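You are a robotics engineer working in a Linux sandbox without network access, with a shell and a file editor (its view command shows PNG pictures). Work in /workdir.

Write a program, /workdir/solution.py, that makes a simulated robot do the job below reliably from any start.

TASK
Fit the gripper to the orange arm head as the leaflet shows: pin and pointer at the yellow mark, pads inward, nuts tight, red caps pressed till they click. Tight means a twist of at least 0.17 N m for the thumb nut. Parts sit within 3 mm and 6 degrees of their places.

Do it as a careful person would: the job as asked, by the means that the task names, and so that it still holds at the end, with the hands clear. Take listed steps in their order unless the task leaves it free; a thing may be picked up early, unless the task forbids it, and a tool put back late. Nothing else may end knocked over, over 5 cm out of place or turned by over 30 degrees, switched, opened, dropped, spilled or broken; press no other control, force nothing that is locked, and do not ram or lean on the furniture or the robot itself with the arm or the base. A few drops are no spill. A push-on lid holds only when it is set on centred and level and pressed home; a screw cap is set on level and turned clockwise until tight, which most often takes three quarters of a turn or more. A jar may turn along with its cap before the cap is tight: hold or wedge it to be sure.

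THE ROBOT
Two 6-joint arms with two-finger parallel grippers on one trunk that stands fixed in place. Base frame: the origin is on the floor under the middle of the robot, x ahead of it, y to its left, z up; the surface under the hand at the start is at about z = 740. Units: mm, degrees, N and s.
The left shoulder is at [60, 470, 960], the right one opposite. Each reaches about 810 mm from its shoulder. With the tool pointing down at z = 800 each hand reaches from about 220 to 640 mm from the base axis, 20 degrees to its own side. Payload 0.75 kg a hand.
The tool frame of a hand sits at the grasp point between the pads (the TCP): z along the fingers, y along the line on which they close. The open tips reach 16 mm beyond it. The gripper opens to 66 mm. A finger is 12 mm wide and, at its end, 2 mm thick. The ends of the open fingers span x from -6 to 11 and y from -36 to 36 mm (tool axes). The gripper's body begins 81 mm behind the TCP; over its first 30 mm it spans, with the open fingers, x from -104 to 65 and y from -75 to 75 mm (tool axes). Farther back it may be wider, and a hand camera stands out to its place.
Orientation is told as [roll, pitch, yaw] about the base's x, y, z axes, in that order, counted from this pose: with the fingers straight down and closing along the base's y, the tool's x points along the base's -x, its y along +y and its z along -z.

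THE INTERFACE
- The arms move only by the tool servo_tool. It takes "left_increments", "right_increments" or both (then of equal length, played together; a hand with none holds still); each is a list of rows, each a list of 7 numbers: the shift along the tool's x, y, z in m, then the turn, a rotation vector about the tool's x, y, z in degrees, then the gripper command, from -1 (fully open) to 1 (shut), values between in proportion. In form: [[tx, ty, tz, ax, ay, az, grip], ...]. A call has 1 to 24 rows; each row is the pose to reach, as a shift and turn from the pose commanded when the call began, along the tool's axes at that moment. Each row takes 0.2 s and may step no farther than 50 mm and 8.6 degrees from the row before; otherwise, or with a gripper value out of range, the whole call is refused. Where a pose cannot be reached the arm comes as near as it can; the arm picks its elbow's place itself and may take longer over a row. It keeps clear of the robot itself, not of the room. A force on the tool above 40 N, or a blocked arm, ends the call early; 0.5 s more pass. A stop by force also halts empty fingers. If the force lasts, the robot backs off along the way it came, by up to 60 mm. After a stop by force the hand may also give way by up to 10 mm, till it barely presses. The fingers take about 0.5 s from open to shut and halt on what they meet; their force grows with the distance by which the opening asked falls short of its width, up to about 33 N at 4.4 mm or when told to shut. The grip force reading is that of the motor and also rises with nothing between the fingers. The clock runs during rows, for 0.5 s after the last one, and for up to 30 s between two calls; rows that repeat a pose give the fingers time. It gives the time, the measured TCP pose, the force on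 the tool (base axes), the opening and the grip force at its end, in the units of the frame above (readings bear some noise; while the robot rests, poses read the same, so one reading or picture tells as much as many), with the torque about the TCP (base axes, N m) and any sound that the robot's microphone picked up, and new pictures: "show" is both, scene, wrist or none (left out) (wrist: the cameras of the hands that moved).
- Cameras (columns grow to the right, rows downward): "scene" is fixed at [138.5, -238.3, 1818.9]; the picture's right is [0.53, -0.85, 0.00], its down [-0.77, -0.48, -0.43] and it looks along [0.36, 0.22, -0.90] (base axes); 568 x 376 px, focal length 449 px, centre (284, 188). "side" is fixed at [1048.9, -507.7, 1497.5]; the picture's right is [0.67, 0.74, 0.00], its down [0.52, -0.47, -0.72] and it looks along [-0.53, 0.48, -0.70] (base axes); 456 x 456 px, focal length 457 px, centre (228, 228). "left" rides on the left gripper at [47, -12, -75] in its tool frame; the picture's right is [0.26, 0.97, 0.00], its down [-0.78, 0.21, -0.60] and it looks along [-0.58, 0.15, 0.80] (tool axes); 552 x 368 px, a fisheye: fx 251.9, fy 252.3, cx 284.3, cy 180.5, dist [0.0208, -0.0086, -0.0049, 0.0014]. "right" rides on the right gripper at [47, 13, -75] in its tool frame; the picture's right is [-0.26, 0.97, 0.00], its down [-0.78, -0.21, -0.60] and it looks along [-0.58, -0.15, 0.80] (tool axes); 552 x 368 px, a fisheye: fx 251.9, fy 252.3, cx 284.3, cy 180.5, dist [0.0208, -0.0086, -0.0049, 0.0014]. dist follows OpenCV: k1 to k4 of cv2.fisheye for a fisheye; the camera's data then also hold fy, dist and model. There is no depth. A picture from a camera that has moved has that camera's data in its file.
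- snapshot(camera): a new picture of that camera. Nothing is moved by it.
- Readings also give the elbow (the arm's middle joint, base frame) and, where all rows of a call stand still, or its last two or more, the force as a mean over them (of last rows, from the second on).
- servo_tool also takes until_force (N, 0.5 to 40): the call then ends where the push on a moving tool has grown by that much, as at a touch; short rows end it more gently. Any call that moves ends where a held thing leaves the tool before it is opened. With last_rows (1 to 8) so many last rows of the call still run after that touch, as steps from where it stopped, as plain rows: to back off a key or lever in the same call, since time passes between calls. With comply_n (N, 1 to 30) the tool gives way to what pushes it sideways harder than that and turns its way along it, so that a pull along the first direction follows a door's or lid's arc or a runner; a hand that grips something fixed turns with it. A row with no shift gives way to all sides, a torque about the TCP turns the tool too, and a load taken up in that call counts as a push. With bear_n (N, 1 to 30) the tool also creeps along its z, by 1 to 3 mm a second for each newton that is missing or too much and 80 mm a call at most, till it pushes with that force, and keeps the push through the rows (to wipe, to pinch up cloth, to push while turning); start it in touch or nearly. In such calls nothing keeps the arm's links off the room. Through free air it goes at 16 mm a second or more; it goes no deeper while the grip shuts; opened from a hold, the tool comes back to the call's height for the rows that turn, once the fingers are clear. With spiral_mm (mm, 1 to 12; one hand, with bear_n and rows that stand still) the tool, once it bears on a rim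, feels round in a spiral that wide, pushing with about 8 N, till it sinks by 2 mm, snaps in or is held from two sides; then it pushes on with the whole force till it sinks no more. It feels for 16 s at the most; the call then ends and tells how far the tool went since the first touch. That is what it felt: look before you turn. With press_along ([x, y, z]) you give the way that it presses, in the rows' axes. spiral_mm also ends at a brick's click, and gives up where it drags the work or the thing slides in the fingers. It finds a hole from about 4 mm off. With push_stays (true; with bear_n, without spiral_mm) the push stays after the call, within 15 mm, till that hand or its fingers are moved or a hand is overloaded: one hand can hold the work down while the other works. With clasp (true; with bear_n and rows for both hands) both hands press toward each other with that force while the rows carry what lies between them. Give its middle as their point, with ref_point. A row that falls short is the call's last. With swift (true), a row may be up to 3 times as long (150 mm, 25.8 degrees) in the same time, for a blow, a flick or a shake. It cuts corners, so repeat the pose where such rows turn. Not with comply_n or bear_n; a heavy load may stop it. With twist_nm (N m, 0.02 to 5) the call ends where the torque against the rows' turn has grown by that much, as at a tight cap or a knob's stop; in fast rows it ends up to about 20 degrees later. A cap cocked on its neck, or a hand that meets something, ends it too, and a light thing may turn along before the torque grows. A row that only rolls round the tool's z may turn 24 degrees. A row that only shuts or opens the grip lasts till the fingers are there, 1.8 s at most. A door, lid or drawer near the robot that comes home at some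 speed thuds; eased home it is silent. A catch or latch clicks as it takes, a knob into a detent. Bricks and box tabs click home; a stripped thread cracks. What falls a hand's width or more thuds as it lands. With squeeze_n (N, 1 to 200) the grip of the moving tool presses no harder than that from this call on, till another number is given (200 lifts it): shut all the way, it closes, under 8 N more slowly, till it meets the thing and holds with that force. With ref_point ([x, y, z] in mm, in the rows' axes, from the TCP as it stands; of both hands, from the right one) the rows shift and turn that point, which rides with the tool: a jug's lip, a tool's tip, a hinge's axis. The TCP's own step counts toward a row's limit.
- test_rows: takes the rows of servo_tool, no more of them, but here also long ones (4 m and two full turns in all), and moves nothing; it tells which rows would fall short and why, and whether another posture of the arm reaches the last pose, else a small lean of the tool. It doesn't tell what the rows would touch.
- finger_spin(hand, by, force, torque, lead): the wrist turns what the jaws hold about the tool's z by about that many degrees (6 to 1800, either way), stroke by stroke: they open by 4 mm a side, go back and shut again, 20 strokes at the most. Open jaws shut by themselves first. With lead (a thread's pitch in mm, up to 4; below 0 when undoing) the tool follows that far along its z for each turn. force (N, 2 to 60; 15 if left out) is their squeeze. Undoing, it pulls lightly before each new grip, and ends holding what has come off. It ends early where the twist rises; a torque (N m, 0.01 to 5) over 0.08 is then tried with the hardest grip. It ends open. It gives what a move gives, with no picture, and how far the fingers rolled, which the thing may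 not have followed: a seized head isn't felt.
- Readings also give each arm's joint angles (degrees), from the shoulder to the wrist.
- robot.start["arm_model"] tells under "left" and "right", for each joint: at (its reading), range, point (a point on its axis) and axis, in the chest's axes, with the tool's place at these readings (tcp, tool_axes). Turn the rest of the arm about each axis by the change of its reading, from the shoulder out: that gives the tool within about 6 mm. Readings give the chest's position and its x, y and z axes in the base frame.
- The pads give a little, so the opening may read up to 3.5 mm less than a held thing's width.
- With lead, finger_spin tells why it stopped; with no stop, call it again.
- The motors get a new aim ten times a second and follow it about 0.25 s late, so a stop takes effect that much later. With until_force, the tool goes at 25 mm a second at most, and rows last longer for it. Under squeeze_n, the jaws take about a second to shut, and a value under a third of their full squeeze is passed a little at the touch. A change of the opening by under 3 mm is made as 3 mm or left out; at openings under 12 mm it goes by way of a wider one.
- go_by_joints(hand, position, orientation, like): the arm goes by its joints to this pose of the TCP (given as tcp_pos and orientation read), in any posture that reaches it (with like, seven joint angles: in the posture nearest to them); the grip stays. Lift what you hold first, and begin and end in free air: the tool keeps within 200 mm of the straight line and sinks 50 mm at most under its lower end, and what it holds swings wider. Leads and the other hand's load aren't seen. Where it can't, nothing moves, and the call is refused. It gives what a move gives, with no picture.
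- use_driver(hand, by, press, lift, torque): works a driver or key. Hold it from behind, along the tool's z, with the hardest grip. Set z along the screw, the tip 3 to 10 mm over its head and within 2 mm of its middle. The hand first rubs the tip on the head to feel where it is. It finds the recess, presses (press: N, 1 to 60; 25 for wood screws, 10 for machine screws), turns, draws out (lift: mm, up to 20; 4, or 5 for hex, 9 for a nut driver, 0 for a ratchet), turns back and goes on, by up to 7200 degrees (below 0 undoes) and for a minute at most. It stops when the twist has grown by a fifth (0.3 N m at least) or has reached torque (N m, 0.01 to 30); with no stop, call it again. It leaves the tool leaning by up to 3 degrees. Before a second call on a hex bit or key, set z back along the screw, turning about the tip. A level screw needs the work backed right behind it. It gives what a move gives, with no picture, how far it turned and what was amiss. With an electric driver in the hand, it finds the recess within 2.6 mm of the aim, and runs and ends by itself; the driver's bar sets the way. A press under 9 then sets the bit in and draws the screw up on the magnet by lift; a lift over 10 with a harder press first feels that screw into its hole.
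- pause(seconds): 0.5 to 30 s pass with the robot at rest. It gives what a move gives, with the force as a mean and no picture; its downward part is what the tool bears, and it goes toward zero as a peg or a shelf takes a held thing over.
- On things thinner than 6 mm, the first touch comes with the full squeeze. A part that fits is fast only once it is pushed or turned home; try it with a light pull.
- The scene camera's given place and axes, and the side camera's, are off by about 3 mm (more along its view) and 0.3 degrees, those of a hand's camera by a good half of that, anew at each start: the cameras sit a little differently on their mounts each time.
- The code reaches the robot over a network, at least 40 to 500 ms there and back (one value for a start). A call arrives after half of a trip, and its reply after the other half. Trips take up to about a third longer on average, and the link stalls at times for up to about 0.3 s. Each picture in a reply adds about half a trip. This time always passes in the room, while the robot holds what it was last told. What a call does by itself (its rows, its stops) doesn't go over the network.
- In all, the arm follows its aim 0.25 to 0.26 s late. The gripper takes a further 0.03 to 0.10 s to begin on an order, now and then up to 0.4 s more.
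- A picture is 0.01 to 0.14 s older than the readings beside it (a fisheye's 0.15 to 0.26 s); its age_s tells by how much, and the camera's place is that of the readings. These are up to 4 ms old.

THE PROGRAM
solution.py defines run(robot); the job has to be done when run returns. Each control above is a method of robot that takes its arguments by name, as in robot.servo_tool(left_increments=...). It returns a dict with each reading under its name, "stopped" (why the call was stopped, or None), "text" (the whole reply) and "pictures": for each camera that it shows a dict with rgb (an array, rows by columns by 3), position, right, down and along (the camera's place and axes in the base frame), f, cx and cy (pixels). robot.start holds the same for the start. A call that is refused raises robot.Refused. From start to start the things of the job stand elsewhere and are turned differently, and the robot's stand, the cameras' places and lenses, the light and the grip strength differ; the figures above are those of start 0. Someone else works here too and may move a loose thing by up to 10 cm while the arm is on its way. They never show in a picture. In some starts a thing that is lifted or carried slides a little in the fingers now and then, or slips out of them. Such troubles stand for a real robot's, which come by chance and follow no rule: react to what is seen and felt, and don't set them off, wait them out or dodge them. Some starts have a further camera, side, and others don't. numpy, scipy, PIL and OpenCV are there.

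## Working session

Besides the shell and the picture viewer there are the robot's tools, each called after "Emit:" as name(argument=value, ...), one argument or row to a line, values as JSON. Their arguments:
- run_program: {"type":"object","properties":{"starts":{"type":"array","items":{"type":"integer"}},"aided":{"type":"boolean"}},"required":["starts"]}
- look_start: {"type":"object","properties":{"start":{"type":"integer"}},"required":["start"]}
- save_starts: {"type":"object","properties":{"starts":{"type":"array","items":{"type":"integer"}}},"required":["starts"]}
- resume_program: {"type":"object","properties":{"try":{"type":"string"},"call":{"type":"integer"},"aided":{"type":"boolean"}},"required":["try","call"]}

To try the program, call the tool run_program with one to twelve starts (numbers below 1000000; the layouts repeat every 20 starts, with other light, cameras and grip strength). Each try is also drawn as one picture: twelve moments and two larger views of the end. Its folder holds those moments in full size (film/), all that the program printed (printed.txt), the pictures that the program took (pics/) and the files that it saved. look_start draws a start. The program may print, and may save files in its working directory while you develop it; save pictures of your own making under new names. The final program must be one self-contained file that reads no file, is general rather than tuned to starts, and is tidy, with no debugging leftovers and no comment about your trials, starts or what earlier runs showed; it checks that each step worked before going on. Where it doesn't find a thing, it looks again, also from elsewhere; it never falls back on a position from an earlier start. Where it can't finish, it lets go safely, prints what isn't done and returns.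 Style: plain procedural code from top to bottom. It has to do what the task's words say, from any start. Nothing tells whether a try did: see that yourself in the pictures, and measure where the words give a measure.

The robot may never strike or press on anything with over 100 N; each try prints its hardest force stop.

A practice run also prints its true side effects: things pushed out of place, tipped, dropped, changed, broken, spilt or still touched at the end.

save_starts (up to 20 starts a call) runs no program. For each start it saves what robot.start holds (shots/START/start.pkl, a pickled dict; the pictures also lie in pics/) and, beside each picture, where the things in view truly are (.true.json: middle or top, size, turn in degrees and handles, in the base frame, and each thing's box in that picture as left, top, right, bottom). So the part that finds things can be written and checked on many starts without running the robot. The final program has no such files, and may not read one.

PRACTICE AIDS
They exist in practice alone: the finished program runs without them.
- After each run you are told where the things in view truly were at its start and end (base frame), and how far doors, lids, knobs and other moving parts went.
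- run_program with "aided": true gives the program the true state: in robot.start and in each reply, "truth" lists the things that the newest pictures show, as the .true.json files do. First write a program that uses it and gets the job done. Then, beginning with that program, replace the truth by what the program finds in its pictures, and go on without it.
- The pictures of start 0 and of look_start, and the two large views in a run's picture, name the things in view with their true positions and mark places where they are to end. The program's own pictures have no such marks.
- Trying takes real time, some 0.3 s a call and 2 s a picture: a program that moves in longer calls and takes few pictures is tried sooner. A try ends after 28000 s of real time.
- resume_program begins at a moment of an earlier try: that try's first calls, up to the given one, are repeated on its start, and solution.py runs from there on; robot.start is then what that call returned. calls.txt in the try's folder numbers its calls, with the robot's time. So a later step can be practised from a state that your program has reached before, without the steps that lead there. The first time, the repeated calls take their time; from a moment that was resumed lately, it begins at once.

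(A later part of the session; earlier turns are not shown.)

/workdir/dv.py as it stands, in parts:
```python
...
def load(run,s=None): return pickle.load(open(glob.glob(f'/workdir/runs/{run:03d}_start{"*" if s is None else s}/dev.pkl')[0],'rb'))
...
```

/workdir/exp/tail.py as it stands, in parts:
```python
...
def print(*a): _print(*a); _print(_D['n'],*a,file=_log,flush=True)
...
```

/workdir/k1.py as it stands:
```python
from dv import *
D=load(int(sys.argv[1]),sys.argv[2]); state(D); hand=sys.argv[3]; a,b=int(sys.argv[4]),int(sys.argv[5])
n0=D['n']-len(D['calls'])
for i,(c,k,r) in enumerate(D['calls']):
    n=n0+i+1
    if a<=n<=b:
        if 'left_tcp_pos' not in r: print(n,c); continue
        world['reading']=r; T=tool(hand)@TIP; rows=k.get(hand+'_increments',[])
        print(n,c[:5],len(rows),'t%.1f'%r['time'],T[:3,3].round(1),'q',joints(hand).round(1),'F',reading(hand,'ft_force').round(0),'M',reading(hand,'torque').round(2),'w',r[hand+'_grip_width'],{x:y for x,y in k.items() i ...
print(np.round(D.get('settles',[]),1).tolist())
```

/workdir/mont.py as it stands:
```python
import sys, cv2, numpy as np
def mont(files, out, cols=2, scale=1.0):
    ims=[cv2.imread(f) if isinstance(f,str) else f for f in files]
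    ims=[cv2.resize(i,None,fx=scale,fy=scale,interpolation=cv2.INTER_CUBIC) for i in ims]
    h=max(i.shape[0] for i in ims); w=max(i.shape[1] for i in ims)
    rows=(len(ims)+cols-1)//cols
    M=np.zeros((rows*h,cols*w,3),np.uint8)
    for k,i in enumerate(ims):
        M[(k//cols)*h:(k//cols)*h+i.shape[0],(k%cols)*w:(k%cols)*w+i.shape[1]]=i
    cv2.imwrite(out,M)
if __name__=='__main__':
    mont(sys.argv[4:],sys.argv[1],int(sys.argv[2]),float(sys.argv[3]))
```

Emit:
run_program(
  starts=[123,125,127,131,132,133,134,135,136,137,138,139],
  aided=true,
)

```text
start 123: the program ran to its end; ended at 1333 s after 689 calls; force stops 0; side effects: none; picture: runs/025_start123/film.png
truly, at the start (base frame, mm): centring ring middle [367.0, -91.0, 752.0], turned -111.0 degrees; index pin middle [278.0, 243.0, 752.0], turned 72.0 degrees; adaptor plate middle [367.0, 294.0, 746.0], turned 99.0 degrees; gripper body middle [555.0, 299.0, 774.0], turned 53.0 degrees; thick washer middle [289.0, 78.0, 744.0], turned 173.0 degrees; gripper finger middle [465.0, -230.0, 767.0], turned 150.0 degrees; thick washer middle [245.0, -17.0, 744.0], turned -164.0 degrees; gripper finger middle [578.0, -79.0, 767.0], turned 133.0 degrees; thumb nut middle [455.0, -90.0, 752.0], turned -89.0 degrees; lock cap middle [596.0, -151.0, 748.0], turned -133.0 degrees; thumb nut middle [328.0, -236.0, 752.0], turned -111.0 degrees; lock cap middle [533.0, -277.0, 748.0], turned 77.0 degrees
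truly, at the end (base frame, mm): centring ring middle [440.0, 70.0, 839.0], turned -106.0 degrees; index pin middle [440.0, 35.0, 838.0], turned -21.0 degrees; adaptor plate middle [440.0, 70.0, 846.0], turned -90.0 degrees; gripper body middle [440.0, 63.0, 886.0], turned -90.0 degrees; thick washer middle [440.0, 10.0, 864.0], turned 157.0 degrees; gripper finger middle [475.0, 70.0, 927.0], turned -89.0 degrees; thick washer middle [440.0, 130.0, 864.0], turned -165.0 degrees; gripper finger middle [405.0, 70.0, 927.0], turned 91.0 degrees; thumb nut middle [440.0, 10.0, 881.0], turned -63.0 degrees; lock cap middle [483.0, 70.0, 921.0], turned 116.0 degrees; thumb nut middle [440.0, 130.0, 881.0], turned -62.0 degrees; lock cap middle [397.0, 70.0, 921.0], turned 31.0 degrees
calls 689 views 98 cpu 103 time 1333.3 settle [0.89 1.01]

start 125: the program ran to its end; ended at 1305 s after 705 calls; force stops 0; side effects: none; picture: runs/025_start125/film.png
truly, at the start (base frame, mm): centring ring middle [315.0, 367.0, 752.0], turned 114.0 degrees; index pin middle [257.0, 107.0, 752.0], turned 90.0 degrees; adaptor plate middle [485.0, 360.0, 746.0], turned -78.0 degrees; gripper body middle [696.0, 226.0, 774.0], turned 107.0 degrees; thick washer middle [295.0, -47.0, 744.0], turned -173.0 degrees; gripper finger middle [413.0, -146.0, 767.0], turned -11.0 degrees; thick washer middle [342.0, -161.0, 744.0], turned -170.0 degrees; gripper finger middle [281.0, -107.0, 767.0], turned 148.0 degrees; thumb nut middle [292.0, 52.0, 752.0], turned 19.0 degrees; lock cap middle [493.0, -87.0, 748.0], turned -23.0 degrees; thumb nut middle [383.0, -234.0, 752.0], turned -101.0 degrees; lock cap middle [482.0, -149.0, 748.0], turned 173.0 degrees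; leaflet middle [722.0, -199.0, 873.0], turned -104.0 degrees
truly, at the end (base frame, mm): centring ring middle [440.0, 70.0, 839.0], turned 89.0 degrees; index pin middle [440.0, 35.0, 838.0], turned 75.0 degrees; adaptor plate middle [440.0, 70.0, 846.0], turned -90.0 degrees; gripper body middle [440.0, 62.0, 886.0], turned -90.0 degrees; thick washer middle [440.0, 10.0, 864.0], turned -123.0 degrees; gripper finger middle [406.0, 70.0, 927.0], turned 90.0 degrees; thick washer middle [440.0, 130.0, 864.0], turned -121.0 degrees; gripper finger middle [475.0, 70.0, 927.0], turned -90.0 degrees; thumb nut middle [440.0, 10.0, 881.0], turned -25.0 degrees; lock cap middle [397.0, 69.0, 921.0], turned -74.0 degrees; thumb nut middle [440.0, 130.0, 881.0], turned -55.0 degrees; lock cap middle [483.0, 69.0, 921.0], turned 73.0 degrees
Trying again: the washer is not where it was seen
calls 705 views 103 cpu 126 time 1305.2 settle [0.77 0.98]

start 127: the program ran to its end; ended at 1269 s after 669 calls; force stops 0; side effects: none; picture: runs/025_start127/film.png
truly, at the start (base frame, mm): centring ring middle [329.0, 116.0, 752.0], turned -101.0 degrees; index pin middle [329.0, 250.0, 752.0], turned -56.0 degrees; adaptor plate middle [420.0, 207.0, 746.0], turned -86.0 degrees; gripper body middle [571.0, 252.0, 774.0], turned -63.0 degrees; thick washer middle [570.0, -177.0, 744.0], turned 66.0 degrees; gripper finger middle [348.0, -308.0, 767.0], turned -2.0 degrees; thick washer middle [388.0, -395.0, 744.0], turned -7.0 degrees; gripper finger middle [407.0, -178.0, 767.0], turned -100.0 degrees; thumb nut middle [472.0, -227.0, 752.0], turned 55.0 degrees; lock cap middle [519.0, -213.0, 748.0], turned -10.0 degrees; thumb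 nut middle [473.0, -447.0, 752.0], turned -179.0 degrees; lock cap middle [573.0, -346.0, 748.0], turned -166.0 degrees
truly, at the end (base frame, mm): centring ring middle [490.0, -30.0, 839.0], turned -48.0 degrees; index pin middle [490.0, -65.0, 838.0], turned 173.0 degrees; adaptor plate middle [490.0, -30.0, 846.0], turned -90.0 degrees; gripper body middle [490.0, -38.0, 886.0], turned -90.0 degrees; thick washer middle [490.0, -90.0, 864.0], turned 89.0 degrees; gripper finger middle [525.0, -31.0, 927.0], turned -91.0 degrees; thick washer middle [490.0, 30.0, 864.0], turned 61.0 degrees; gripper finger middle [455.0, -31.0, 927.0], turned 90.0 degrees; thumb nut middle [490.0, 30.0, 881.0], turned -31.0 degrees; lock cap middle [533.0, -31.0, 921.0], turned 64.0 degrees; thumb nut middle [490.0, -90.0, 881.0], turned 157.0 degrees; lock cap middle [447.0, -31.0, 921.0], turned -137.0 degrees
Trying again: the ring is not where it was seen
solution.py:108: RuntimeWarning: invalid value encountered in arccos
  bend = np.arccos(np.minimum((x * x + y * y + z * z - UPPER_ARM ** 2 - FOREARM ** 2) / (2 * UPPER_ARM * FOREARM), 1))
calls 669 views 96 cpu 126 time 1268.6 settle [0.54 0.79]

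start 131: the program ran to its end; ended at 1730 s after 855 calls; force stops 0; side effects: none; picture: runs/025_start131/film.png
truly, at the start (base frame, mm): centring ring middle [539.0, 251.0, 752.0], turned 67.0 degrees; index pin middle [337.0, 78.0, 752.0], turned -14.0 degrees; adaptor plate middle [385.0, 462.0, 746.0], turned 91.0 degrees; gripper body middle [516.0, 355.0, 774.0], turned -180.0 degrees; thick washer middle [370.0, -205.0, 744.0], turned 151.0 degrees; gripper finger middle [365.0, -112.0, 767.0], turned -74.0 degrees; thick washer middle [425.0, -153.0, 744.0], turned -131.0 degrees; gripper finger middle [652.0, -49.0, 767.0], turned -80.0 degrees; thumb nut middle [440.0, -75.0, 752.0], turned -93.0 degrees; lock cap middle [613.0, -110.0, 748.0], turned -9.0 degrees; thumb nut middle [419.0, -294.0, 752.0], turned 71.0 degrees; lock cap middle [475.0, -204.0, 748.0], turned 36.0 degrees
truly, at the end (base frame, mm): centring ring middle [490.0, 120.0, 839.0], turned 111.0 degrees; index pin middle [490.0, 85.0, 838.0], turned -10.0 degrees; adaptor plate middle [490.0, 120.0, 846.0], turned -90.0 degrees; gripper body middle [490.0, 114.0, 886.0], turned -90.0 degrees; thick washer middle [490.0, 180.0, 864.0], turned -166.0 degrees; gripper finger middle [522.0, 121.0, 930.0], turned -90.0 degrees; thick washer middle [490.0, 60.0, 864.0], turned 128.0 degrees; gripper finger middle [455.0, 121.0, 927.0], turned 90.0 degrees; thumb nut middle [490.0, 60.0, 881.0], turned -93.0 degrees; lock cap middle [538.0, 160.0, 848.0], turned -137.0 degrees; thumb nut middle [490.0, 180.0, 881.0], turned 128.0 degrees; lock cap middle [532.0, 121.0, 924.0], turned -15.0 degrees
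Trying again: the cap is not down in its seat
Trying again: the cap does not go into its seat
Trying again: the cap is not where it was seen
Trying again: the cap is not where it was seen
Trying again: the left hand has no clear way
Trying again: the cap is not down in its seat
Not done: cap, cap (the cap is not where it was seen)
calls 855 views 136 cpu 139 time 1730.1 settle [0.63 0.91]

start 132: the program ran to its end; ended at 1043 s after 583 calls; force stops 0; side effects: head finger1 is still touched; picture: runs/025_start132/film.png
truly, at the start (base frame, mm): centring ring middle [371.0, 276.0, 752.0], turned -60.0 degrees; index pin middle [424.0, 283.0, 752.0], turned 1.0 degrees; adaptor plate middle [391.0, 422.0, 746.0], turned -32.0 degrees; gripper body middle [584.0, 335.0, 774.0], turned -121.0 degrees; thick washer middle [549.0, -264.0, 744.0], turned 74.0 degrees; gripper finger middle [369.0, 148.0, 767.0], turned 158.0 degrees; thick washer middle [344.0, 30.0, 744.0], turned -23.0 degrees; gripper finger middle [449.0, -345.0, 767.0], turned 165.0 degrees; thumb nut middle [315.0, -64.0, 752.0], turned 178.0 degrees; lock cap middle [614.0, -99.0, 748.0], turned -140.0 degrees; thumb nut middle [457.0, -173.0, 752.0], turned -171.0 degrees; lock cap middle [486.0, -216.0, 748.0], turned 18.0 degrees
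truly, at the end (base frame, mm): centring ring middle [490.0, 70.0, 839.0], turned 5.0 degrees; index pin middle [490.0, 35.0, 838.0], turned 52.0 degrees; adaptor plate middle [490.0, 70.0, 846.0], turned -90.0 degrees; gripper body middle [490.0, 63.0, 886.0], turned -90.0 degrees; thick washer middle [490.0, 11.0, 864.0], turned 63.0 degrees; gripper finger middle [525.0, 70.0, 927.0], turned -90.0 degrees; thick washer middle [490.0, 130.0, 864.0], turned -27.0 degrees; gripper finger middle [448.0, -346.0, 796.0], turned 166.0 degrees; thumb nut middle [490.0, 10.0, 881.0], turned 169.0 degrees; lock cap middle [614.0, -99.0, 748.0], turned -140.0 degrees; thumb nut middle [490.0, 130.0, 881.0], turned -119.0 degrees; lock cap middle [486.0, -216.0, 748.0], turned 18.0 degrees; leaflet middle [753.0, -271.0, 873.0], turned -91.0 degrees
Trying again: the right hand has no clear way
Trying again: the right hand has no clear way
Trying again: the right hand has no clear way
Trying again: the right hand has no clear way
Trying again: the right hand has no clear way
Trying again: the right hand has no clear way
Not done: finger, cap, cap (the right hand has no clear way)
The right hand is not at its rest (the right hand has no clear way)
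calls 583 views 76 cpu 93 time 1042.5 settle [0.88 1.15]

start 133: the program ran to its end; ended at 1614 s after 944 calls; force stops 2, the hardest at 44 N; side effects: none; picture: runs/025_start133/film.png
truly, at the start (base frame, mm): centring ring middle [394.0, -70.0, 752.0], turned -128.0 degrees; index pin middle [349.0, 59.0, 752.0], turned -78.0 degrees; adaptor plate middle [442.0, 193.0, 746.0], turned 97.0 degrees; gripper body middle [632.0, 242.0, 774.0], turned 31.0 degrees; thick washer middle [717.0, -223.0, 744.0], turned 172.0 degrees; gripper finger middle [373.0, -320.0, 767.0], turned -33.0 degrees; thick washer middle [415.0, -204.0, 744.0], turned -172.0 degrees; gripper finger middle [564.0, -197.0, 767.0], turned -141.0 degrees; thumb nut middle [469.0, -200.0, 752.0], turned 77.0 degrees; lock cap middle [549.0, -253.0, 748.0], turned 2.0 degrees; thumb nut middle [526.0, -316.0, 752.0], turned 126.0 degrees; lock cap middle [692.0, -283.0, 748.0], turned 37.0 degrees
truly, at the end (base frame, mm): centring ring middle [540.0, -30.0, 839.0], turned -89.0 degrees; index pin middle [540.0, -65.0, 838.0], turned -114.0 degrees; adaptor plate middle [540.0, -30.0, 846.0], turned -90.0 degrees; gripper body middle [540.0, -37.0, 886.0], turned -90.0 degrees; thick washer middle [540.0, 30.0, 864.0], turned 95.0 degrees; gripper finger middle [575.0, -30.0, 927.0], turned -91.0 degrees; thick washer middle [540.0, -90.0, 864.0], turned -108.0 degrees; gripper finger middle [505.0, -30.0, 927.0], turned 90.0 degrees; thumb nut middle [540.0, 30.0, 881.0], turned -17.0 degrees; lock cap middle [493.0, 23.0, 848.0], turned -27.0 degrees; thumb nut middle [540.0, -90.0, 881.0], turned 96.0 degrees; lock cap middle [583.0, -31.0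, 922.0], turned 92.0 degrees
Trying again: the left hand has no clear way
Trying again: the cap does not go into its seat
Trying again: the cap is not where it was seen
Trying again: the cap is not where it was seen
Trying again: the cap is not down in its seat
Trying again: the cap is not where it was seen
Trying again: the fingers did not get down to the cap
Not done: cap, cap (the fingers did not get down to the cap)
calls 944 views 128 cpu 151 time 1614.0 settle [0.88 1.15]

start 134: the program ran to its end; ended at 1383 s after 667 calls; force stops 0; side effects: none; picture: runs/025_start134/film.png
truly, at the start (base frame, mm): centring ring middle [349.0, 347.0, 752.0], turned -86.0 degrees; index pin middle [381.0, 226.0, 752.0], turned -139.0 degrees; adaptor plate middle [465.0, 332.0, 746.0], turned -92.0 degrees; gripper body middle [640.0, 406.0, 774.0], turned -61.0 degrees; thick washer middle [625.0, -108.0, 744.0], turned -159.0 degrees; gripper finger middle [348.0, -247.0, 767.0], turned 123.0 degrees; thick washer middle [537.0, -234.0, 744.0], turned 24.0 degrees; gripper finger middle [481.0, -118.0, 767.0], turned 128.0 degrees; thumb nut middle [440.0, -50.0, 752.0], turned -155.0 degrees; lock cap middle [548.0, -120.0, 748.0], turned 174.0 degrees; thumb nut middle [350.0, -138.0, 752.0], turned 111.0 degrees; lock cap middle [572.0, -79.0, 748.0], turned -140.0 degrees
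truly, at the end (base frame, mm): centring ring middle [489.0, 70.0, 839.0], turned -16.0 degrees; index pin middle [490.0, 35.0, 838.0], turned 146.0 degrees; adaptor plate middle [490.0, 70.0, 846.0], turned -90.0 degrees; gripper body middle [490.0, 63.0, 886.0], turned -90.0 degrees; thick washer middle [490.0, 10.0, 864.0], turned -145.0 degrees; gripper finger middle [525.0, 70.0, 927.0], turned -90.0 degrees; thick washer middle [490.0, 130.0, 864.0], turned 83.0 degrees; gripper finger middle [456.0, 70.0, 927.0], turned 90.0 degrees; thumb nut middle [490.0, 130.0, 881.0], turned -143.0 degrees; lock cap middle [447.0, 70.0, 921.0], turned 130.0 degrees; thumb nut middle [490.0, 10.0, 881.0], turned 122.0 degrees; lock cap middle [533.0, 70.0, 921.0], turned 105.0 degrees
calls 667 views 97 cpu 110 time 1382.6 settle [0.65 0.84]

start 135: the program ran to its end; ended at 1595 s after 778 calls; force stops 0; side effects: none; picture: runs/025_start135/film.png
truly, at the start (base frame, mm): centring ring middle [352.0, -76.0, 752.0], turned 34.0 degrees; index pin middle [333.0, 249.0, 752.0], turned -172.0 degrees; adaptor plate middle [371.0, 363.0, 746.0], turned 123.0 degrees; gripper body middle [629.0, 276.0, 774.0], turned 156.0 degrees; thick washer middle [312.0, -126.0, 744.0], turned -29.0 degrees; gripper finger middle [476.0, -110.0, 767.0], turned -121.0 degrees; thick washer middle [369.0, -296.0, 744.0], turned -9.0 degrees; gripper finger middle [501.0, -178.0, 767.0], turned -97.0 degrees; thumb nut middle [497.0, -225.0, 752.0], turned -148.0 degrees; lock cap middle [537.0, -129.0, 748.0], turned -62.0 degrees; thumb nut middle [480.0, -311.0, 752.0], turned 143.0 degrees; lock cap middle [618.0, -311.0, 748.0], turned 25.0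 degrees
truly, at the end (base frame, mm): index pin middle [490.0, -15.0, 838.0], turned -82.0 degrees; adaptor plate middle [489.0, 20.0, 846.0], turned -90.0 degrees; gripper body middle [489.0, 13.0, 886.0], turned -90.0 degrees; thick washer middle [490.0, 80.0, 864.0], turned -5.0 degrees; gripper finger middle [455.0, 19.0, 927.0], turned 90.0 degrees; thick washer middle [490.0, -40.0, 864.0], turned -81.0 degrees; gripper finger middle [525.0, 20.0, 927.0], turned -90.0 degrees; thumb nut middle [490.0, 80.0, 881.0], turned -138.0 degrees; lock cap middle [441.0, 66.0, 848.0], turned -73.0 degrees; thumb nut middle [490.0, -40.0, 881.0], turned -136.0 degrees; lock cap middle [440.0, -26.0, 848.0], turned 60.0 degrees
Trying again: the fingers did not get down to the body
Trying again: the fingers did not get down to the body
Trying again: the cap is not where it was seen
Trying again: the cap is not where it was seen
Trying again: the cap is not where it was seen
Trying again: the cap is not where it was seen
Trying again: something is in the way of the cap
Trying again: the cap is not where it was seen
Not done: cap, cap (the cap is not where it was seen)
calls 778 views 117 cpu 208 time 1594.6 settle [1.12 1.39]

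start 136: the program ran to its end; ended at 1227 s after 672 calls; force stops 0; side effects: none; picture: runs/025_start136/film.png
truly, at the start (base frame, mm): centring ring middle [674.0, 218.0, 752.0], turned -167.0 degrees; index pin middle [278.0, 178.0, 752.0], turned -143.0 degrees; adaptor plate middle [350.0, 321.0, 746.0], turned 75.0 degrees; gripper body middle [508.0, 379.0, 774.0], turned -72.0 degrees; thick washer middle [293.0, -97.0, 744.0], turned -150.0 degrees; gripper finger middle [454.0, -100.0, 767.0], turned -9.0 degrees; thick washer middle [289.0, 89.0, 744.0], turned -144.0 degrees; gripper finger middle [490.0, -246.0, 767.0], turned -68.0 degrees; thumb nut middle [482.0, -150.0, 752.0], turned 1.0 degrees; lock cap middle [545.0, -81.0, 748.0], turned 135.0 degrees; thumb nut middle [323.0, -159.0, 752.0], turned 132.0 degrees; lock cap middle [632.0, -178.0, 748.0], turned -102.0 degrees
truly, at the end (base frame, mm): centring ring middle [440.0, 70.0, 839.0], turned 142.0 degrees; index pin middle [440.0, 35.0, 838.0], turned -68.0 degrees; adaptor plate middle [439.0, 70.0, 846.0], turned -90.0 degrees; gripper body middle [439.0, 63.0, 886.0], turned -90.0 degrees; thick washer middle [440.0, 130.0, 864.0], turned -121.0 degrees; gripper finger middle [405.0, 71.0, 927.0], turned 90.0 degrees; thick washer middle [440.0, 10.0, 864.0], turned -161.0 degrees; gripper finger middle [474.0, 70.0, 927.0], turned -90.0 degrees; thumb nut middle [440.0, 130.0, 881.0], turned 99.0 degrees; lock cap middle [482.0, 70.0, 921.0], turned 11.0 degrees; thumb nut middle [440.0, 10.0, 881.0], turned -159.0 degrees; lock cap middle [396.0, 70.0, 921.0], turned -122.0 degrees
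Trying again: the cap is not where it was seen
calls 672 views 95 cpu 111 time 1227.4 settle [0.87 0.95]

start 137: the program ran to its end; ended at 1792 s after 893 calls; force stops 3, the hardest at 45 N; side effects: none; picture: runs/025_start137/film.png
truly, at the start (base frame, mm): centring ring middle [315.0, 187.0, 752.0], turned 17.0 degrees; index pin middle [427.0, 402.0, 752.0], turned -20.0 degrees; adaptor plate middle [504.0, 250.0, 746.0], turned -125.0 degrees; gripper body middle [709.0, 286.0, 774.0], turned 147.0 degrees; thick washer middle [389.0, 201.0, 744.0], turned -160.0 degrees; gripper finger middle [350.0, -224.0, 767.0], turned -57.0 degrees; thick washer middle [308.0, 83.0, 744.0], turned 27.0 degrees; gripper finger middle [363.0, -377.0, 767.0], turned -90.0 degrees; thumb nut middle [332.0, -76.0, 752.0], turned 163.0 degrees; lock cap middle [503.0, -220.0, 748.0], turned 86.0 degrees; thumb nut middle [330.0, -127.0, 752.0], turned -166.0 degrees; lock cap middle [495.0, -302.0, 748.0], turned 166.0 degrees
truly, at the end (base frame, mm): index pin middle [490.0, -15.0, 838.0], turned 49.0 degrees; adaptor plate middle [490.0, 20.0, 846.0], turned -90.0 degrees; gripper body middle [490.0, 13.0, 886.0], turned -90.0 degrees; thick washer middle [490.0, 80.0, 864.0], turned -106.0 degrees; gripper finger middle [524.0, 20.0, 927.0], turned -89.0 degrees; gripper finger middle [455.0, 20.0, 927.0], turned 90.0 degrees; thumb nut middle [490.0, -40.0, 881.0], turned -167.0 degrees; lock cap middle [442.0, -23.0, 848.0], turned 129.0 degrees; thumb nut middle [490.0, 80.0, 881.0], turned -151.0 degrees; lock cap middle [440.0, 66.0, 848.0], turned 47.0 degrees
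Trying again: the fingers did not get down to the body
Trying again: the cap is not where it was seen
Trying again: the cap is not where it was seen
Trying again: the cap is not where it was seen
Trying again: the cap is not where it was seen
Trying again: something is in the way of the cap
Trying again: the cap does not go into its seat
Not done: cap, cap (the cap is not where it was seen)
calls 893 views 129 cpu 204 time 1791.8 settle [1.13 1.2 ]

start 138: the program ran to its end; ended at 434 s after 254 calls; force stops 8, the hardest at 40 N; side effects: head gripper is still touched; picture: runs/025_start138/film.png
truly, at the start (base frame, mm): centring ring middle [399.0, -36.0, 752.0], turned 119.0 degrees; index pin middle [366.0, 91.0, 752.0], turned -111.0 degrees; adaptor plate middle [453.0, 246.0, 746.0], turned 127.0 degrees; gripper body middle [651.0, 137.0, 774.0], turned 19.0 degrees; thick washer middle [425.0, -310.0, 744.0], turned -38.0 degrees; gripper finger middle [682.0, -397.0, 767.0], turned 8.0 degrees; thick washer middle [594.0, -286.0, 744.0], turned -147.0 degrees; gripper finger middle [395.0, -254.0, 767.0], turned 76.0 degrees; thumb nut middle [472.0, -200.0, 752.0], turned -130.0 degrees; lock cap middle [534.0, -324.0, 748.0], turned -127.0 degrees; thumb nut middle [618.0, -358.0, 752.0], turned -54.0 degrees; lock cap middle [556.0, -474.0, 748.0], turned 12.0 degrees
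truly, at the end (base frame, mm): centring ring middle [540.0, -80.0, 839.0], turned 94.0 degrees; index pin middle [540.0, -115.0, 838.0], turned -81.0 degrees; adaptor plate middle [540.0, -80.0, 846.0], turned -90.0 degrees; gripper body middle [436.0, 117.0, 775.0], turned -122.0 degrees; thick washer middle [425.0, -310.0, 744.0], turned -38.0 degrees; gripper finger middle [682.0, -397.0, 767.0], turned 8.0 degrees; thick washer middle [594.0, -286.0, 744.0], turned -147.0 degrees; gripper finger middle [395.0, -254.0, 767.0], turned 76.0 degrees; thumb nut middle [472.0, -200.0, 752.0], turned -130.0 degrees; lock cap middle [534.0, -324.0, 748.0], turned -127.0 degrees; thumb nut middle [618.0, -358.0, 752.0], turned -54.0 degrees; lock cap middle [556.0, -474.0, 748.0], turned 12.0 degrees
Trying again: the right arm was stopped: stopped in row 3 (right hand): the force on the tool passed its limit at 40 N (the readings are from after the stop); the commanded pose is now the measured one
Trying again: the right arm was stopped: stopped in row 5 (right hand): the force on the tool passed its limit at 40 N (the readings are from after the stop); the commanded pose is now the measured one
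Trying again: the right arm was stopped: stopped in row 5 (right hand): the force on the tool passed its limit at 40 N (the readings are from after the stop); the commanded pose is now the measured one
Trying again: the right arm was stopped: stopped in row 6 (right hand): the force on the tool passed its limit at 40 N (the readings are from after the stop); the commanded pose is now the measured one
Trying again: the right arm was stopped: stopped in row 6 (right hand): the force on the tool passed its limit at 40 N (the readings are from after the stop); the commanded pose is now the measured one
Trying again: the right arm was stopped: stopped in row 5 (right hand): the force on the tool passed its limit at 40 N (the readings are from after the stop); the commanded pose is now the measured one
Not done: body, washer, washer, nut, nut, finger, finger, cap, cap (the right arm was stopped: stopped in row 6 (right hand): the force on the tool passed its limit at 40 N (the readings are from after the stop); the commanded pose is now the measured one)
The right hand is not at its rest (the right arm was stopped: stopped in row 5 (right hand): the force on the tool passed its limit at 40 N (the readings are from after the stop); the commanded pose is now the measured one)
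calls 254 views 51 cpu 77 time 434.3 settle [1.6  1.05]

start 139: the program ran to its end; ended at 419 s after 204 calls; force stops 1, the hardest at 40 N; side effects: head gripper is still touched; head gripper does not stay where it was left; picture: runs/025_start139/film.png
truly, at the start (base frame, mm): centring ring middle [322.0, -25.0, 752.0], turned 25.0 degrees; index pin middle [321.0, 37.0, 752.0], turned -14.0 degrees; adaptor plate middle [414.0, 262.0, 746.0], turned -38.0 degrees; gripper body middle [635.0, 251.0, 774.0], turned -107.0 degrees; thick washer middle [423.0, -343.0, 744.0], turned 65.0 degrees; gripper finger middle [640.0, -185.0, 767.0], turned -52.0 degrees; thick washer middle [470.0, -151.0, 744.0], turned 3.0 degrees; gripper finger middle [536.0, -258.0, 767.0], turned -124.0 degrees; thumb nut middle [351.0, -107.0, 752.0], turned -162.0 degrees; lock cap middle [536.0, -131.0, 748.0], turned -113.0 degrees; thumb nut middle [405.0, -180.0, 752.0], turned 27.0 degrees; lock cap middle [468.0, -287.0, 748.0], turned 166.0 degrees
truly, at the end (base frame, mm): centring ring middle [490.0, 20.0, 839.0], turned 74.0 degrees; index pin middle [490.0, -15.0, 838.0], turned 49.0 degrees; adaptor plate middle [490.0, 20.0, 846.0], turned -90.0 degrees; gripper body middle [677.0, 244.0, 799.0], turned -100.0 degrees; thick washer middle [423.0, -343.0, 744.0], turned 65.0 degrees; gripper finger middle [640.0, -185.0, 767.0], turned -52.0 degrees; thick washer middle [470.0, -151.0, 744.0], turned 3.0 degrees; gripper finger middle [536.0, -258.0, 767.0], turned -124.0 degrees; thumb nut middle [351.0, -107.0, 752.0], turned -162.0 degrees; lock cap middle [536.0, -131.0, 748.0], turned -113.0 degrees; thumb nut middle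 [405.0, -180.0, 752.0], turned 27.0 degrees; lock cap middle [468.0, -287.0, 748.0], turned 166.0 degrees; leaflet middle [822.0, -176.0, 873.0], turned -93.0 degrees
Trying again: the left arm was stopped: stopped in row 3 (left hand): the force on the tool passed its limit at 40 N (the readings are from after the stop); the commanded pose is now the measured one
Trying again: the left arm was stopped: stopped in row 6 (left hand): the arm was blocked; the commanded pose is now the measured one
Trying again: the left arm was stopped: stopped in row 6 (left hand): the arm was blocked; the commanded pose is now the measured one
Trying again: the left arm was stopped: stopped in row 6 (left hand): the arm was blocked; the commanded pose is now the measured one
Trying again: the left arm was stopped: stopped in row 6 (left hand): the arm was blocked; the commanded pose is now the measured one
Trying again: the left arm was stopped: stopped in row 7 (left hand): the arm was blocked; the commanded pose is now the measured one
Not done: body, washer, washer, nut, nut, finger, finger, cap, cap (the left arm was stopped: stopped in row 6 (left hand): the arm was blocked; the commanded pose is now the measured one)
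The left hand is not at its rest (the left arm was stopped: stopped in row 5 (left hand): the arm was blocked; the commanded pose is now the measured one)
calls 204 views 42 cpu 67 time 418.9 settle [1.64 1.26]
```

```bash
cd /workdir; mkdir -p src_025 && cp src/*.py src_025/; sed -n '/==== body/,$p' runs/025_start138/log.txt | cut -c1-170 | head -40; echo; sed -n '/==== body/,$p' runs/025_start139/log.txt | cut -c1-170 | head -30
```

```text
 181 choose ==== body <641.2 133.2 739.1 y19.3 t0.0> left lean-36 cost23.8 RELAY<412.6 298.5 740.0 y-120.0 t0.0> t308
 185 part v39 0.74 [ 0.2 -0.7 -1.3  0.   0.   0.1] TRUE 651 137 774 y19 t0
 194 load v40 f0.71 (tight 0.71 wide 0.73) [ 1.5  0.9 -0.6 -0.3 -0.1 -0. ] w41.8 t0.5 TRUE 653 137 807 y20 t0
 197 load v41 f0.75 (tight 0.75 wide 0.77) [-0.3  0.1  0.6  0.1  0.   0. ] w41.8 t0.7 TRUE 411 294 798 y-120 t1
 200 lower 6.0 () -> 7.2 xy[0.5 0.7]
 201 lower -1.0 (1.5,) -> -1.2 xy[-0.  -0.3]
 204 part v42 0.89 [ 0.3 -0.3 -1.3  0.   0.  -0.1] TRUE 414 292 774 y-120 t0
 207 note_parts v43 bo0.76(413,297)
 207 choose ==== body <413.1 297.7 739.2 y-120.3 t0.0> left lean0 cost21.5 RELAY<452.6 158.5 740.0 y-120.0 t0.0> t352
 210 part v44 0.85 [ 0.  -0.1 -0.9  0.   0.   0.1] TRUE 414 292 774 y-120 t0
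 219 load v45 f0.73 (tight 0.73 wide 0.73) [ 0.3  0.7 -0.1  0.1  0.1  0.1] w41.8 t0.3 TRUE 415 292 808 y-120 t0
 221 load v46 f0.73 (tight 0.73 wide 0.75) [ 0.  0.  0. -0.  0. -0.] w41.8 t0.1 TRUE 452 152 795 y-120 t0
 224 lower 6.0 () -> 4.9 xy[-0.1 -1.2]
 225 lower -1.0 (1.5,) -> -1.4 xy[-0.5 -0.6]
 228 part v47 0.85 [-0.1  0.6 -1.   0.  -0.  -0.1] TRUE 453 154 774 y-120 t0
 233 note_parts v48 bo0.77(452,158)
 233 choose ==== body <452.3 158.7 739.0 y-119.9 t0.0> right lean42 cost17.5  t393
 237 part v49 0.87 [ 0.3  0.1  1.1 -0.   0.  -0.1] TRUE 453 154 774 y-120 t0
 246 load v50 f0.70 (tight 0.70 wide 0.76) [ 0.4  0.6 -0.5 -0.  -0.5  0.4] w31.7 t0.9 TRUE 450 150 774 y-120 t0
 247   [st] stopped in row 3 (right hand): the force on the tool passed its limit at 40 N (the readings are from after the
247 Trying again: the right arm was stopped: stopped in row 3 (right hand): the force on the tool passed its limit at 40 N (the readings are from after the stop); the com
 248   [st] stopped in row 5 (right hand): the force on the tool passed its limit at 40 N (the readings are from after the
248 Trying again: the right arm was stopped: stopped in row 5 (right hand): the force on the tool passed its limit at 40 N (the readings are from after the stop); the com
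 249   [st] stopped in row 5 (right hand): the force on the tool passed its limit at 40 N (the readings are from after the
249 Trying again: the right arm was stopped: stopped in row 5 (right hand): the force on the tool passed its limit at 40 N (the readings are from after the stop); the com
 250   [st] stopped in row 6 (right hand): the force on the tool passed its limit at 40 N (the readings are from after the
250 Trying again: the right arm was stopped: stopped in row 6 (right hand): the force on the tool passed its limit at 40 N (the readings are from after the stop); the com
 251   [st] stopped in row 6 (right hand): the force on the tool passed its limit at 40 N (the readings are from after the
251 Trying again: the right arm was stopped: stopped in row 6 (right hand): the force on the tool passed its limit at 40 N (the readings are from after the stop); the com
 252   [st] stopped in row 5 (right hand): the force on the tool passed its limit at 40 N (the readings are from after the
252 Trying again: the right arm was stopped: stopped in row 5 (right hand): the force on the tool passed its limit at 40 N (the readings are from after the stop); the com
 253   [st] stopped in row 6 (right hand): the force on the tool passed its limit at 40 N (the readings are from after the
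253 Not done: body, washer, washer, nut, nut, finger, finger, cap, cap (the right arm was stopped: stopped in row 6 (right hand): the force on the tool passed its limit a
 254   [st] stopped in row 5 (right hand): the force on the tool passed its limit at 40 N (the readings are from after the
254 The right hand is not at its rest (the right arm was stopped: stopped in row 5 (right hand): the force on the tool passed its limit at 40 N (the readings are from aft
254 calls 254 views 51 cpu 77 time 434.3 settle [1.6  1.05]

 183 choose ==== body <722.5 227.6 739.7 y-100.2 t0.0> left lean36 cost6.8  t378
 187 part v40 0.78 [ 3.5 -1.2 -1.3  0.   0.  -0. ] TRUE 719 224 774 y-100 t0
 196 load v41 f0.63 (tight 0.63 wide 0.64) [ 1.7  0.8 -0.9 -0.3  0.3  0.2] w41.6 t2.3 TRUE 715 225 779 y-100 t2
 197   [st] stopped in row 3 (left hand): the force on the tool passed its limit at 40 N (the readings are from after the 
197 Trying again: the left arm was stopped: stopped in row 3 (left hand): the force on the tool passed its limit at 40 N (the readings are from after the stop); the comma
 198   [st] stopped in row 6 (left hand): the arm was blocked; the commanded pose is now the measured one
198 Trying again: the left arm was stopped: stopped in row 6 (left hand): the arm was blocked; the commanded pose is now the measured one
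 199   [st] stopped in row 6 (left hand): the arm was blocked; the commanded pose is now the measured one
199 Trying again: the left arm was stopped: stopped in row 6 (left hand): the arm was blocked; the commanded pose is now the measured one
 200   [st] stopped in row 6 (left hand): the arm was blocked; the commanded pose is now the measured one
200 Trying again: the left arm was stopped: stopped in row 6 (left hand): the arm was blocked; the commanded pose is now the measured one
 201   [st] stopped in row 6 (left hand): the arm was blocked; the commanded pose is now the measured one
201 Trying again: the left arm was stopped: stopped in row 6 (left hand): the arm was blocked; the commanded pose is now the measured one
 202   [st] stopped in row 7 (left hand): the arm was blocked; the commanded pose is now the measured one
202 Trying again: the left arm was stopped: stopped in row 7 (left hand): the arm was blocked; the commanded pose is now the measured one
 203   [st] stopped in row 6 (left hand): the arm was blocked; the commanded pose is now the measured one
203 Not done: body, washer, washer, nut, nut, finger, finger, cap, cap (the left arm was stopped: stopped in row 6 (left hand): the arm was blocked; the commanded pose is
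 204   [st] stopped in row 5 (left hand): the arm was blocked; the commanded pose is now the measured one
204 The left hand is not at its rest (the left arm was stopped: stopped in row 5 (left hand): the arm was blocked; the commanded pose is now the measured one)
204 calls 204 views 42 cpu 67 time 418.9 settle [1.64 1.26]
```

View /workdir/runs/025_start139/film.png

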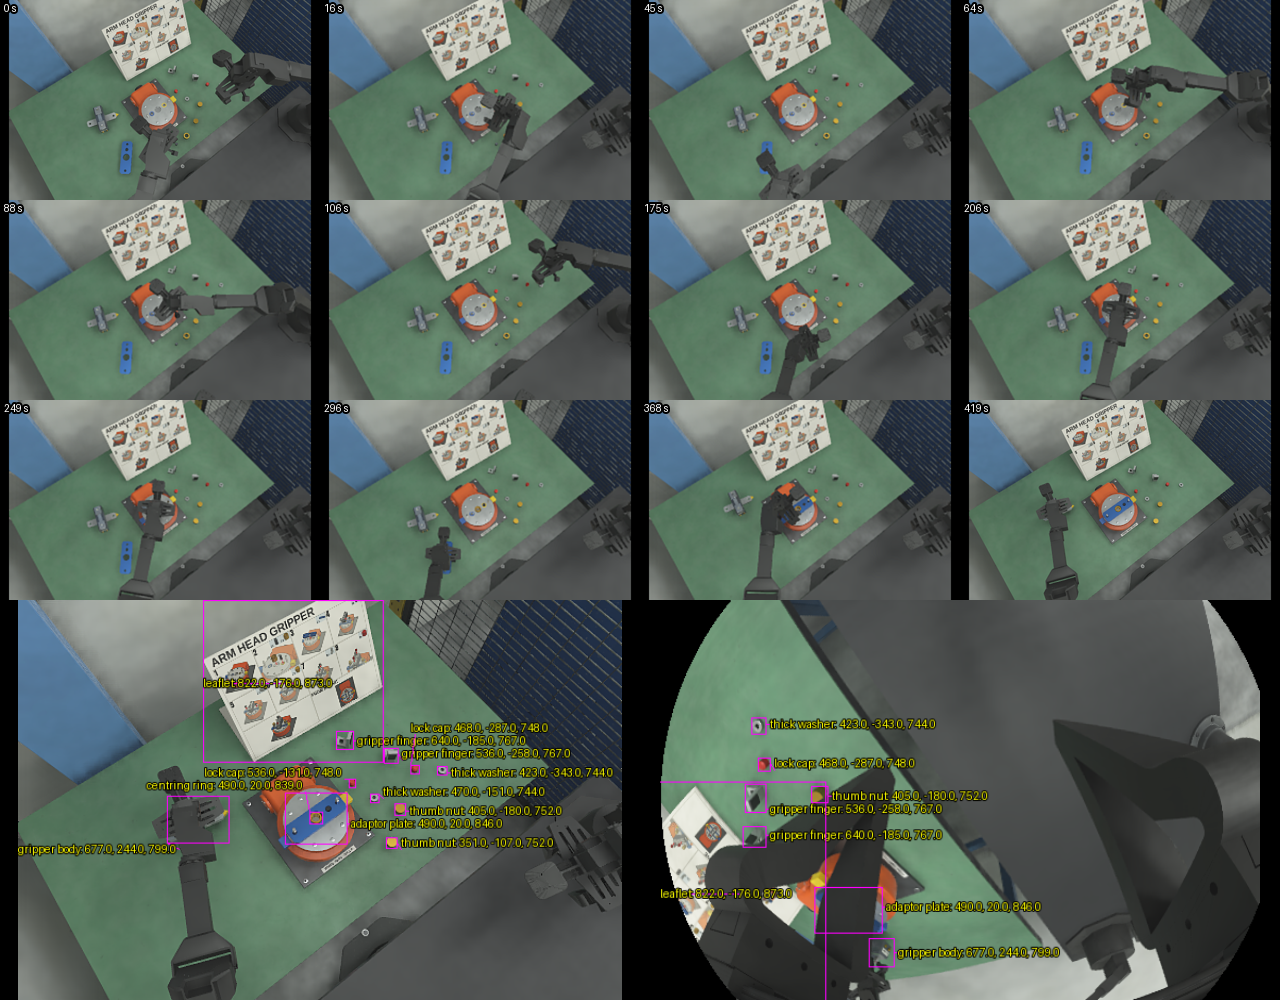

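```bash
cd /workdir && export OMP_NUM_THREADS=1; python k1.py 25 139 left 186 204 | head -20 | cut -c1-200; python k1.py 25 138 right 236 254 | head -20 | cut -c1-200; python - <<'E'
from dv import *
D=load(25,139)
for i in (194,196,197): print(D['calls'][i][2]['text'][:1500],'\n')
E
```

```text
186 servo 2 t387.0 [723.9 228.  787.3] q [ 22.   63.5  41.4 -10.7  39.7  18.1] F [-4.  2.  1.] M [-0.03 -0.07  0.04] w 56.0 {}  
187 snapshot
188 servo 2 t389.0 [725.  225.4 784.4] q [ 22.3  64.7  39.6 -11.1  40.6  18. ] F [-9.  3.  2.] M [-0.02 -0.04 -0.05] w 56.0 {}  
189 servo 2 t390.3 [725.4 227.3 783.4] q [ 22.1  64.9  39.2 -10.6  41.   18. ] F [-9.  4.  2.] M [-0.06 -0.05  0.01] w 56.0 {}  
190 servo 2 t391.6 [726.5 226.8 783.1] q [ 22.2  64.8  39.7 -11.2  40.   18. ] F [ 3. -1.  0.] M [ 0.07  0.08 -0.04] w 56.0 {}  
191 servo 1 t392.7 [726.2 226.3 782.8] q [ 22.2  64.8  39.7 -11.3  40.   18. ] F [ 1. -1.  0.] M [ 0.02  0.05 -0.05] w 56.0 {}  
192 servo 6 t394.9 [727.2 226.  764.2] q [ 22.   67.2  38.5 -10.7  38.9  18.1] F [-3.  1.  3.] M [ 0.08  0.04 -0.05] w 56.0 {}  
193 servo 2 t396.1 [726.6 226.  762.1] q [ 22.1  67.3  38.8 -11.2  38.6  18.7] F [ 3. -2.  0.] M [ 0.04  0.07 -0.03] w 56.0 {}  
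194 servo 4 t398.0 [725.5 226.4 761.7] q [ 22.2  67.3  38.5 -11.1  39.3  18.7] F [2. 0. 2.] M [0.35 0.22 0.16] w 41.6 {}  
195 servo 5 t399.9 [721.4 228.4 766. ] q [ 22.1  67.1  37.4 -10.4  42.6  17.6] F [ 18.  -7. -15.] M [0.03 0.01 0.  ] w 41.6 {}  
196 snapshot
197 servo 24 t402.8 [715.7 230.2 761.9] q [ 22.2  66.8  38.2 -10.1  43.6  17.4] F [ 2. -1. -2.] M [0.09 0.24 0.02] w 41.6 {} stopped in row 3 (left hand): the force  
198 servo 24 t405.1 [712.2 232.  762.7] q [22.1 66.5 38.  -9.9 45.3 16.4] F [ 1. -0. -2.] M [0.01 0.02 0.  ] w 41.6 {} stopped in row 6 (left hand): the arm wa 
199 servo 24 t407.4 [708.5 234.1 768.1] q [22.1 66.5 36.4 -9.5 48.8 15.5] F [-0.  0. -3.] M [0.04 0.12 0.01] w 41.6 {} stopped in row 6 (left hand): the arm wa 
200 servo 24 t409.6 [703.4 236.8 770.8] q [22.1 66.3 35.7 -9.2 51.6 14.8] F [ 1. -1. -3.] M [0.03 0.05 0.  ] w 41.6 {} stopped in row 6 (left hand): the arm wa 
201 servo 24 t411.9 [698.9 239.5 773.7] q [22.1 66.3 34.6 -9.2 54.5 14.3] F [ 1. -1. -4.] M [ 0.08  0.08 -0.04] w 41.6 {} stopped in row 6 (left hand): the arm wa 
202 servo 24 t414.5 [696.7 241.1 792.2] q [22.1 66.7 29.6 -8.8 61.  13. ] F [ 0. -2. -2.] M [ 0.01  0.   -0.02] w 41.6 {} stopped in row 7 (left hand): the arm wa 
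203 servo 24 t416.8 [689.7 244.6 795.6] q [22.1 66.9 28.1 -8.6 64.8 12.4] F [ 0. -1. -3.] M [ 0.02  0.06 -0.02] w 41.6 {} stopped in row 6 (left hand): the arm wa 
204 servo 24 t418.9 [682.3 248.8 786.7] q [22.1 66.7 29.7 -8.9 65.5 12.5] F [-0.  0. -3.] M [ 0.06  0.01 -0.01] w 41.6 {} stopped in row 5 (left hand): the arm wa 
[[0.0, 1.9], [3.0, 1.8], [1.0, 0.6], [3.0, 1.7], [2.0, 2.0], [2.0, 2.8], [3.0, 1.6], [3.0, 1.0], [3.0, 0.8], [0.0, 1.1], [0.0, 1.1], [3.0, 3.0], [3.0, 0.9], [2.0, 0.5], [0.0, 1.3], [1.0, 0.8], [0.0, 0
236 servo 2 t398.9 [437.2 133.6 769.1] q [57.4 62.7 49.2  4.8 26.5 -6. ] F [ 6.  9. -4.] M [-0.07  0.06 -0.02] w 47.9 {}  
237 snapshot
238 servo 2 t400.1 [439.4 132.8 766.5] q [57.4 63.  49.3  3.6 25.8 -5.4] F [-5. -7.  2.] M [-0.01  0.01  0.01] w 47.9 {}  
239 servo 2 t401.1 [435.3 135.4 766.6] q [57.7 63.  49.2  4.1 25.9 -5.6] F [-2. -3. -1.] M [-0.01  0.04 -0.03] w 47.9 {}  
240 servo 2 t402.1 [439.9 132.5 766.8] q [57.2 63.  49.2  4.5 25.9 -5.9] F [-2. -1. -0.] M [ 0.04  0.   -0.05] w 47.9 {}  
241 servo 1 t402.9 [440.  132.5 766.9] q [57.2 63.  49.2  4.6 26.  -6. ] F [ 0.  1. -1.] M [ 0.01  0.04 -0.02] w 47.9 {}  
242 servo 6 t404.7 [436.9 133.2 743.6] q [57.5 65.6 48.5  4.3 24.2 -5.9] F [-6. -8.  4.] M [-0.06  0.07 -0.02] w 47.9 {}  
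243 servo 2 t405.7 [438.1 133.9 744.6] q [57.5 65.6 48.5  3.9 23.8 -5.8] F [-4. -5.  1.] M [-0.02 -0.03  0.06] w 47.9 {}  
244 servo 4 t407.5 [437.9 134.4 745. ] q [57.4 65.6 48.3  4.6 23.9 -6.2] F [-2. -0.  3.] M [-0.24  0.02 -0.11] w 31.7 {}  
245 servo 5 t409.1 [435.6 130.3 745.4] q [57.4 65.  48.8  4.2 25.6 -5.9] F [ 19.  29. -16.] M [0.1  0.06 0.07] w 31.7 {}  
246 snapshot
247 servo 24 t411.1 [433.7 128.3 745. ] q [57.4 64.7 49.2  4.3 26.2 -6. ] F [ 1.  3. -1.] M [-0.28  0.11 -0.07] w 31.7 {} stopped in row 3 (right hand): the force 
248 servo 24 t414.3 [432.4 123.9 744.9] q [57.4 64.2 49.4  3.5 27.9 -5.1] F [-1.  1. -1.] M [-0.28  0.03 -0.05] w 31.7 {} stopped in row 5 (right hand): the force 
249 servo 24 t417.7 [431.2 121.3 744.6] q [57.4 63.8 50.   3.2 28.3 -4.6] F [ 0. -0.  1.] M [-0.3   0.01 -0.04] w 31.7 {} stopped in row 5 (right hand): the force 
250 servo 24 t421.0 [429.6 116.5 744.8] q [57.4 63.3 50.5  2.5 29.8 -3.7] F [-0.  0.  0.] M [-0.31  0.05 -0.05] w 31.7 {} stopped in row 6 (right hand): the force 
251 servo 24 t424.2 [427.9 111.8 744.5] q [57.4 62.9 50.7  2.1 31.5 -3.2] F [ 1.  1. -2.] M [-0.19  0.16  0.09] w 31.7 {} stopped in row 6 (right hand): the force 
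252 servo 24 t427.5 [426.1 107.2 744.4] q [57.3 62.3 51.3  1.8 32.6 -2.7] F [ 1.  2. -3.] M [-0.22  0.16  0.05] w 31.7 {} stopped in row 5 (right hand): the force 
253 servo 24 t430.9 [423.3 102.6 744.7] q [57.4 61.8 51.8  1.4 34.2 -2. ] F [ 1.  2. -1.] M [-0.32  0.06 -0.09] w 31.7 {} stopped in row 6 (right hand): the force 
254 servo 24 t434.3 [419.8  97.2 744.9] q [57.4 61.3 52.   1.3 36.4 -2. ] F [-3. -5. -0.] M [0.12 0.2  0.09] w 31.7 {} stopped in row 5 (right hand): the force 
[[1.0, 0.7], [3.0, 1.6], [1.0, 0.9], [3.0, 1.6], [0.0, 1.6], [1.0, 1.4], [2.0, 0.6], [1.0, 0.3], [3.0, 2.2], [1.0, 0.8], [1.0, 1.1], [3.0, 0.8], [3.0, 0.7], [1.0, 0.5], [0.0, 1.9], [2.0, 0.6], [2.0, 0
time: 399.9
left_tcp_pos: [713.1, 230.9, 780.3]
left_orientation: [8.6, -32.0, -22.5]
left_ft_force: [17.7, -7.1, -14.8]
left_torque: [0.03, 0.01, 0.0]
left_grip_width: 41.6
left_grip_force: 32.9
left_joint angles: [22.6, 67.2, 0.0, 37.1, -12.3, 44.5, 8.8]
left_elbow: [336.9, 354.9, 1022.0]
right_tcp_pos: [100.9, -221.4, 1041.1]
right_orientation: [0.1, 0.9, 80.1]
right_ft_force: [-0.3, 0.8, -0.2]
right_torque: [-0.03, 0.0, -0.03]
right_grip_width: 65.9
right_grip_force: 0.0
right_joint angles: [80.6, -19.5, 0.0, 113.7, 0.1, 86.8, 0.5]
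right_elbow: [53.1, -514.0, 1263.0]
left joints allow a turn about the tool's z of: [180.0, -160.0]
chest position: [0.0, 0.3, 959.9]
chest axes: [[1.0, 0.0, -0.0001], [0.0, 1.0, 0.0], [0.0001, 0.0, 1.0]] 

time: 402.8
left_tcp_pos: [707.8, 232.6, 776.4]
left_orientation: [8.5, -30.5, -22.4]
left_ft_force: [1.5, -0.9, -1.5]
left_torque: [0.09, 0.24, 0.02]
left_grip_width: 41.6
left_grip_force: 33.1
left_joint angles: [22.6, 66.8, 0.0, 38.0, -12.0, 45.5, 8.6]
left_elbow: [335.9, 355.1, 1022.9]
right_tcp_pos: [100.9, -221.4, 1041.1]
right_orientation: [0.1, 0.9, 80.1]
right_ft_force: [0.1, 0.7, 0.1]
right_torque: [0.0, -0.04, 0.02]
right_grip_width: 65.9
right_grip_force: 0.0
right_joint angles: [80.6, -19.5, 0.0, 113.7, 0.1, 86.8, 0.5]
right_elbow: [53.1, -514.0, 1263.0]
left joints allow a turn about the tool's z of: [180.0, -160.0]
chest position: [0.0, 0.3, 959.9]
chest axes: [[1.0, 0.0, -0.0001], [0.0, 1.0, 0.0], [0.0001, 0.0, 1.0]]
stops so far: 1, the hardest at 40 N
stopped in row 3 (left hand): the force on the tool passed its limit at 40 N (the readings are from after the stop); the commanded pose is now the measured one 

time: 405.1
left_tcp_pos: [704.6, 234.4, 777.4]
left_orientation: [8.8, -29.1, -23.0]
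left_ft_force: [1.4, -0.5, -2.5]
left_torque: [0.01, 0.02, 0.0]
left_grip_width: 41.6
left_grip_force: 32.9
left_joint angles: [22.6, 66.6, 0.0, 37.8, -11.8, 47.2, 7.6]
left_elbow: [336.1, 354.9, 1024.8]
right_tcp_pos: [100.9, -221.4, 1041.1]
right_orientation: [0.1, 0.9, 80.1]
right_ft_force: [0.0, 0.1, -0.5]
right_torque: [0.02, 0.02, -0.03]
right_grip_width: 65.9
right_grip_force: 0.1
right_joint angles: [80.6, -19.5, 0.0, 113.7, 0.1, 86.8, 0.5]
right_elbow: [53.1, -514.0, 1263.0]
left joints allow a turn about the tool's z of: [180.0, -160.0]
chest position: [-0.1, 0.3, 959.9]
chest axes: [[1.0, 0.0, -0.0001], [0.0, 1.0, 0.0], [0.0001, 0.0, 1.0]]
stops so far: 2, the hardest at 40 N
stopped in row 6 (left hand): the arm was blocked; the commanded pose is now the measured one 
```

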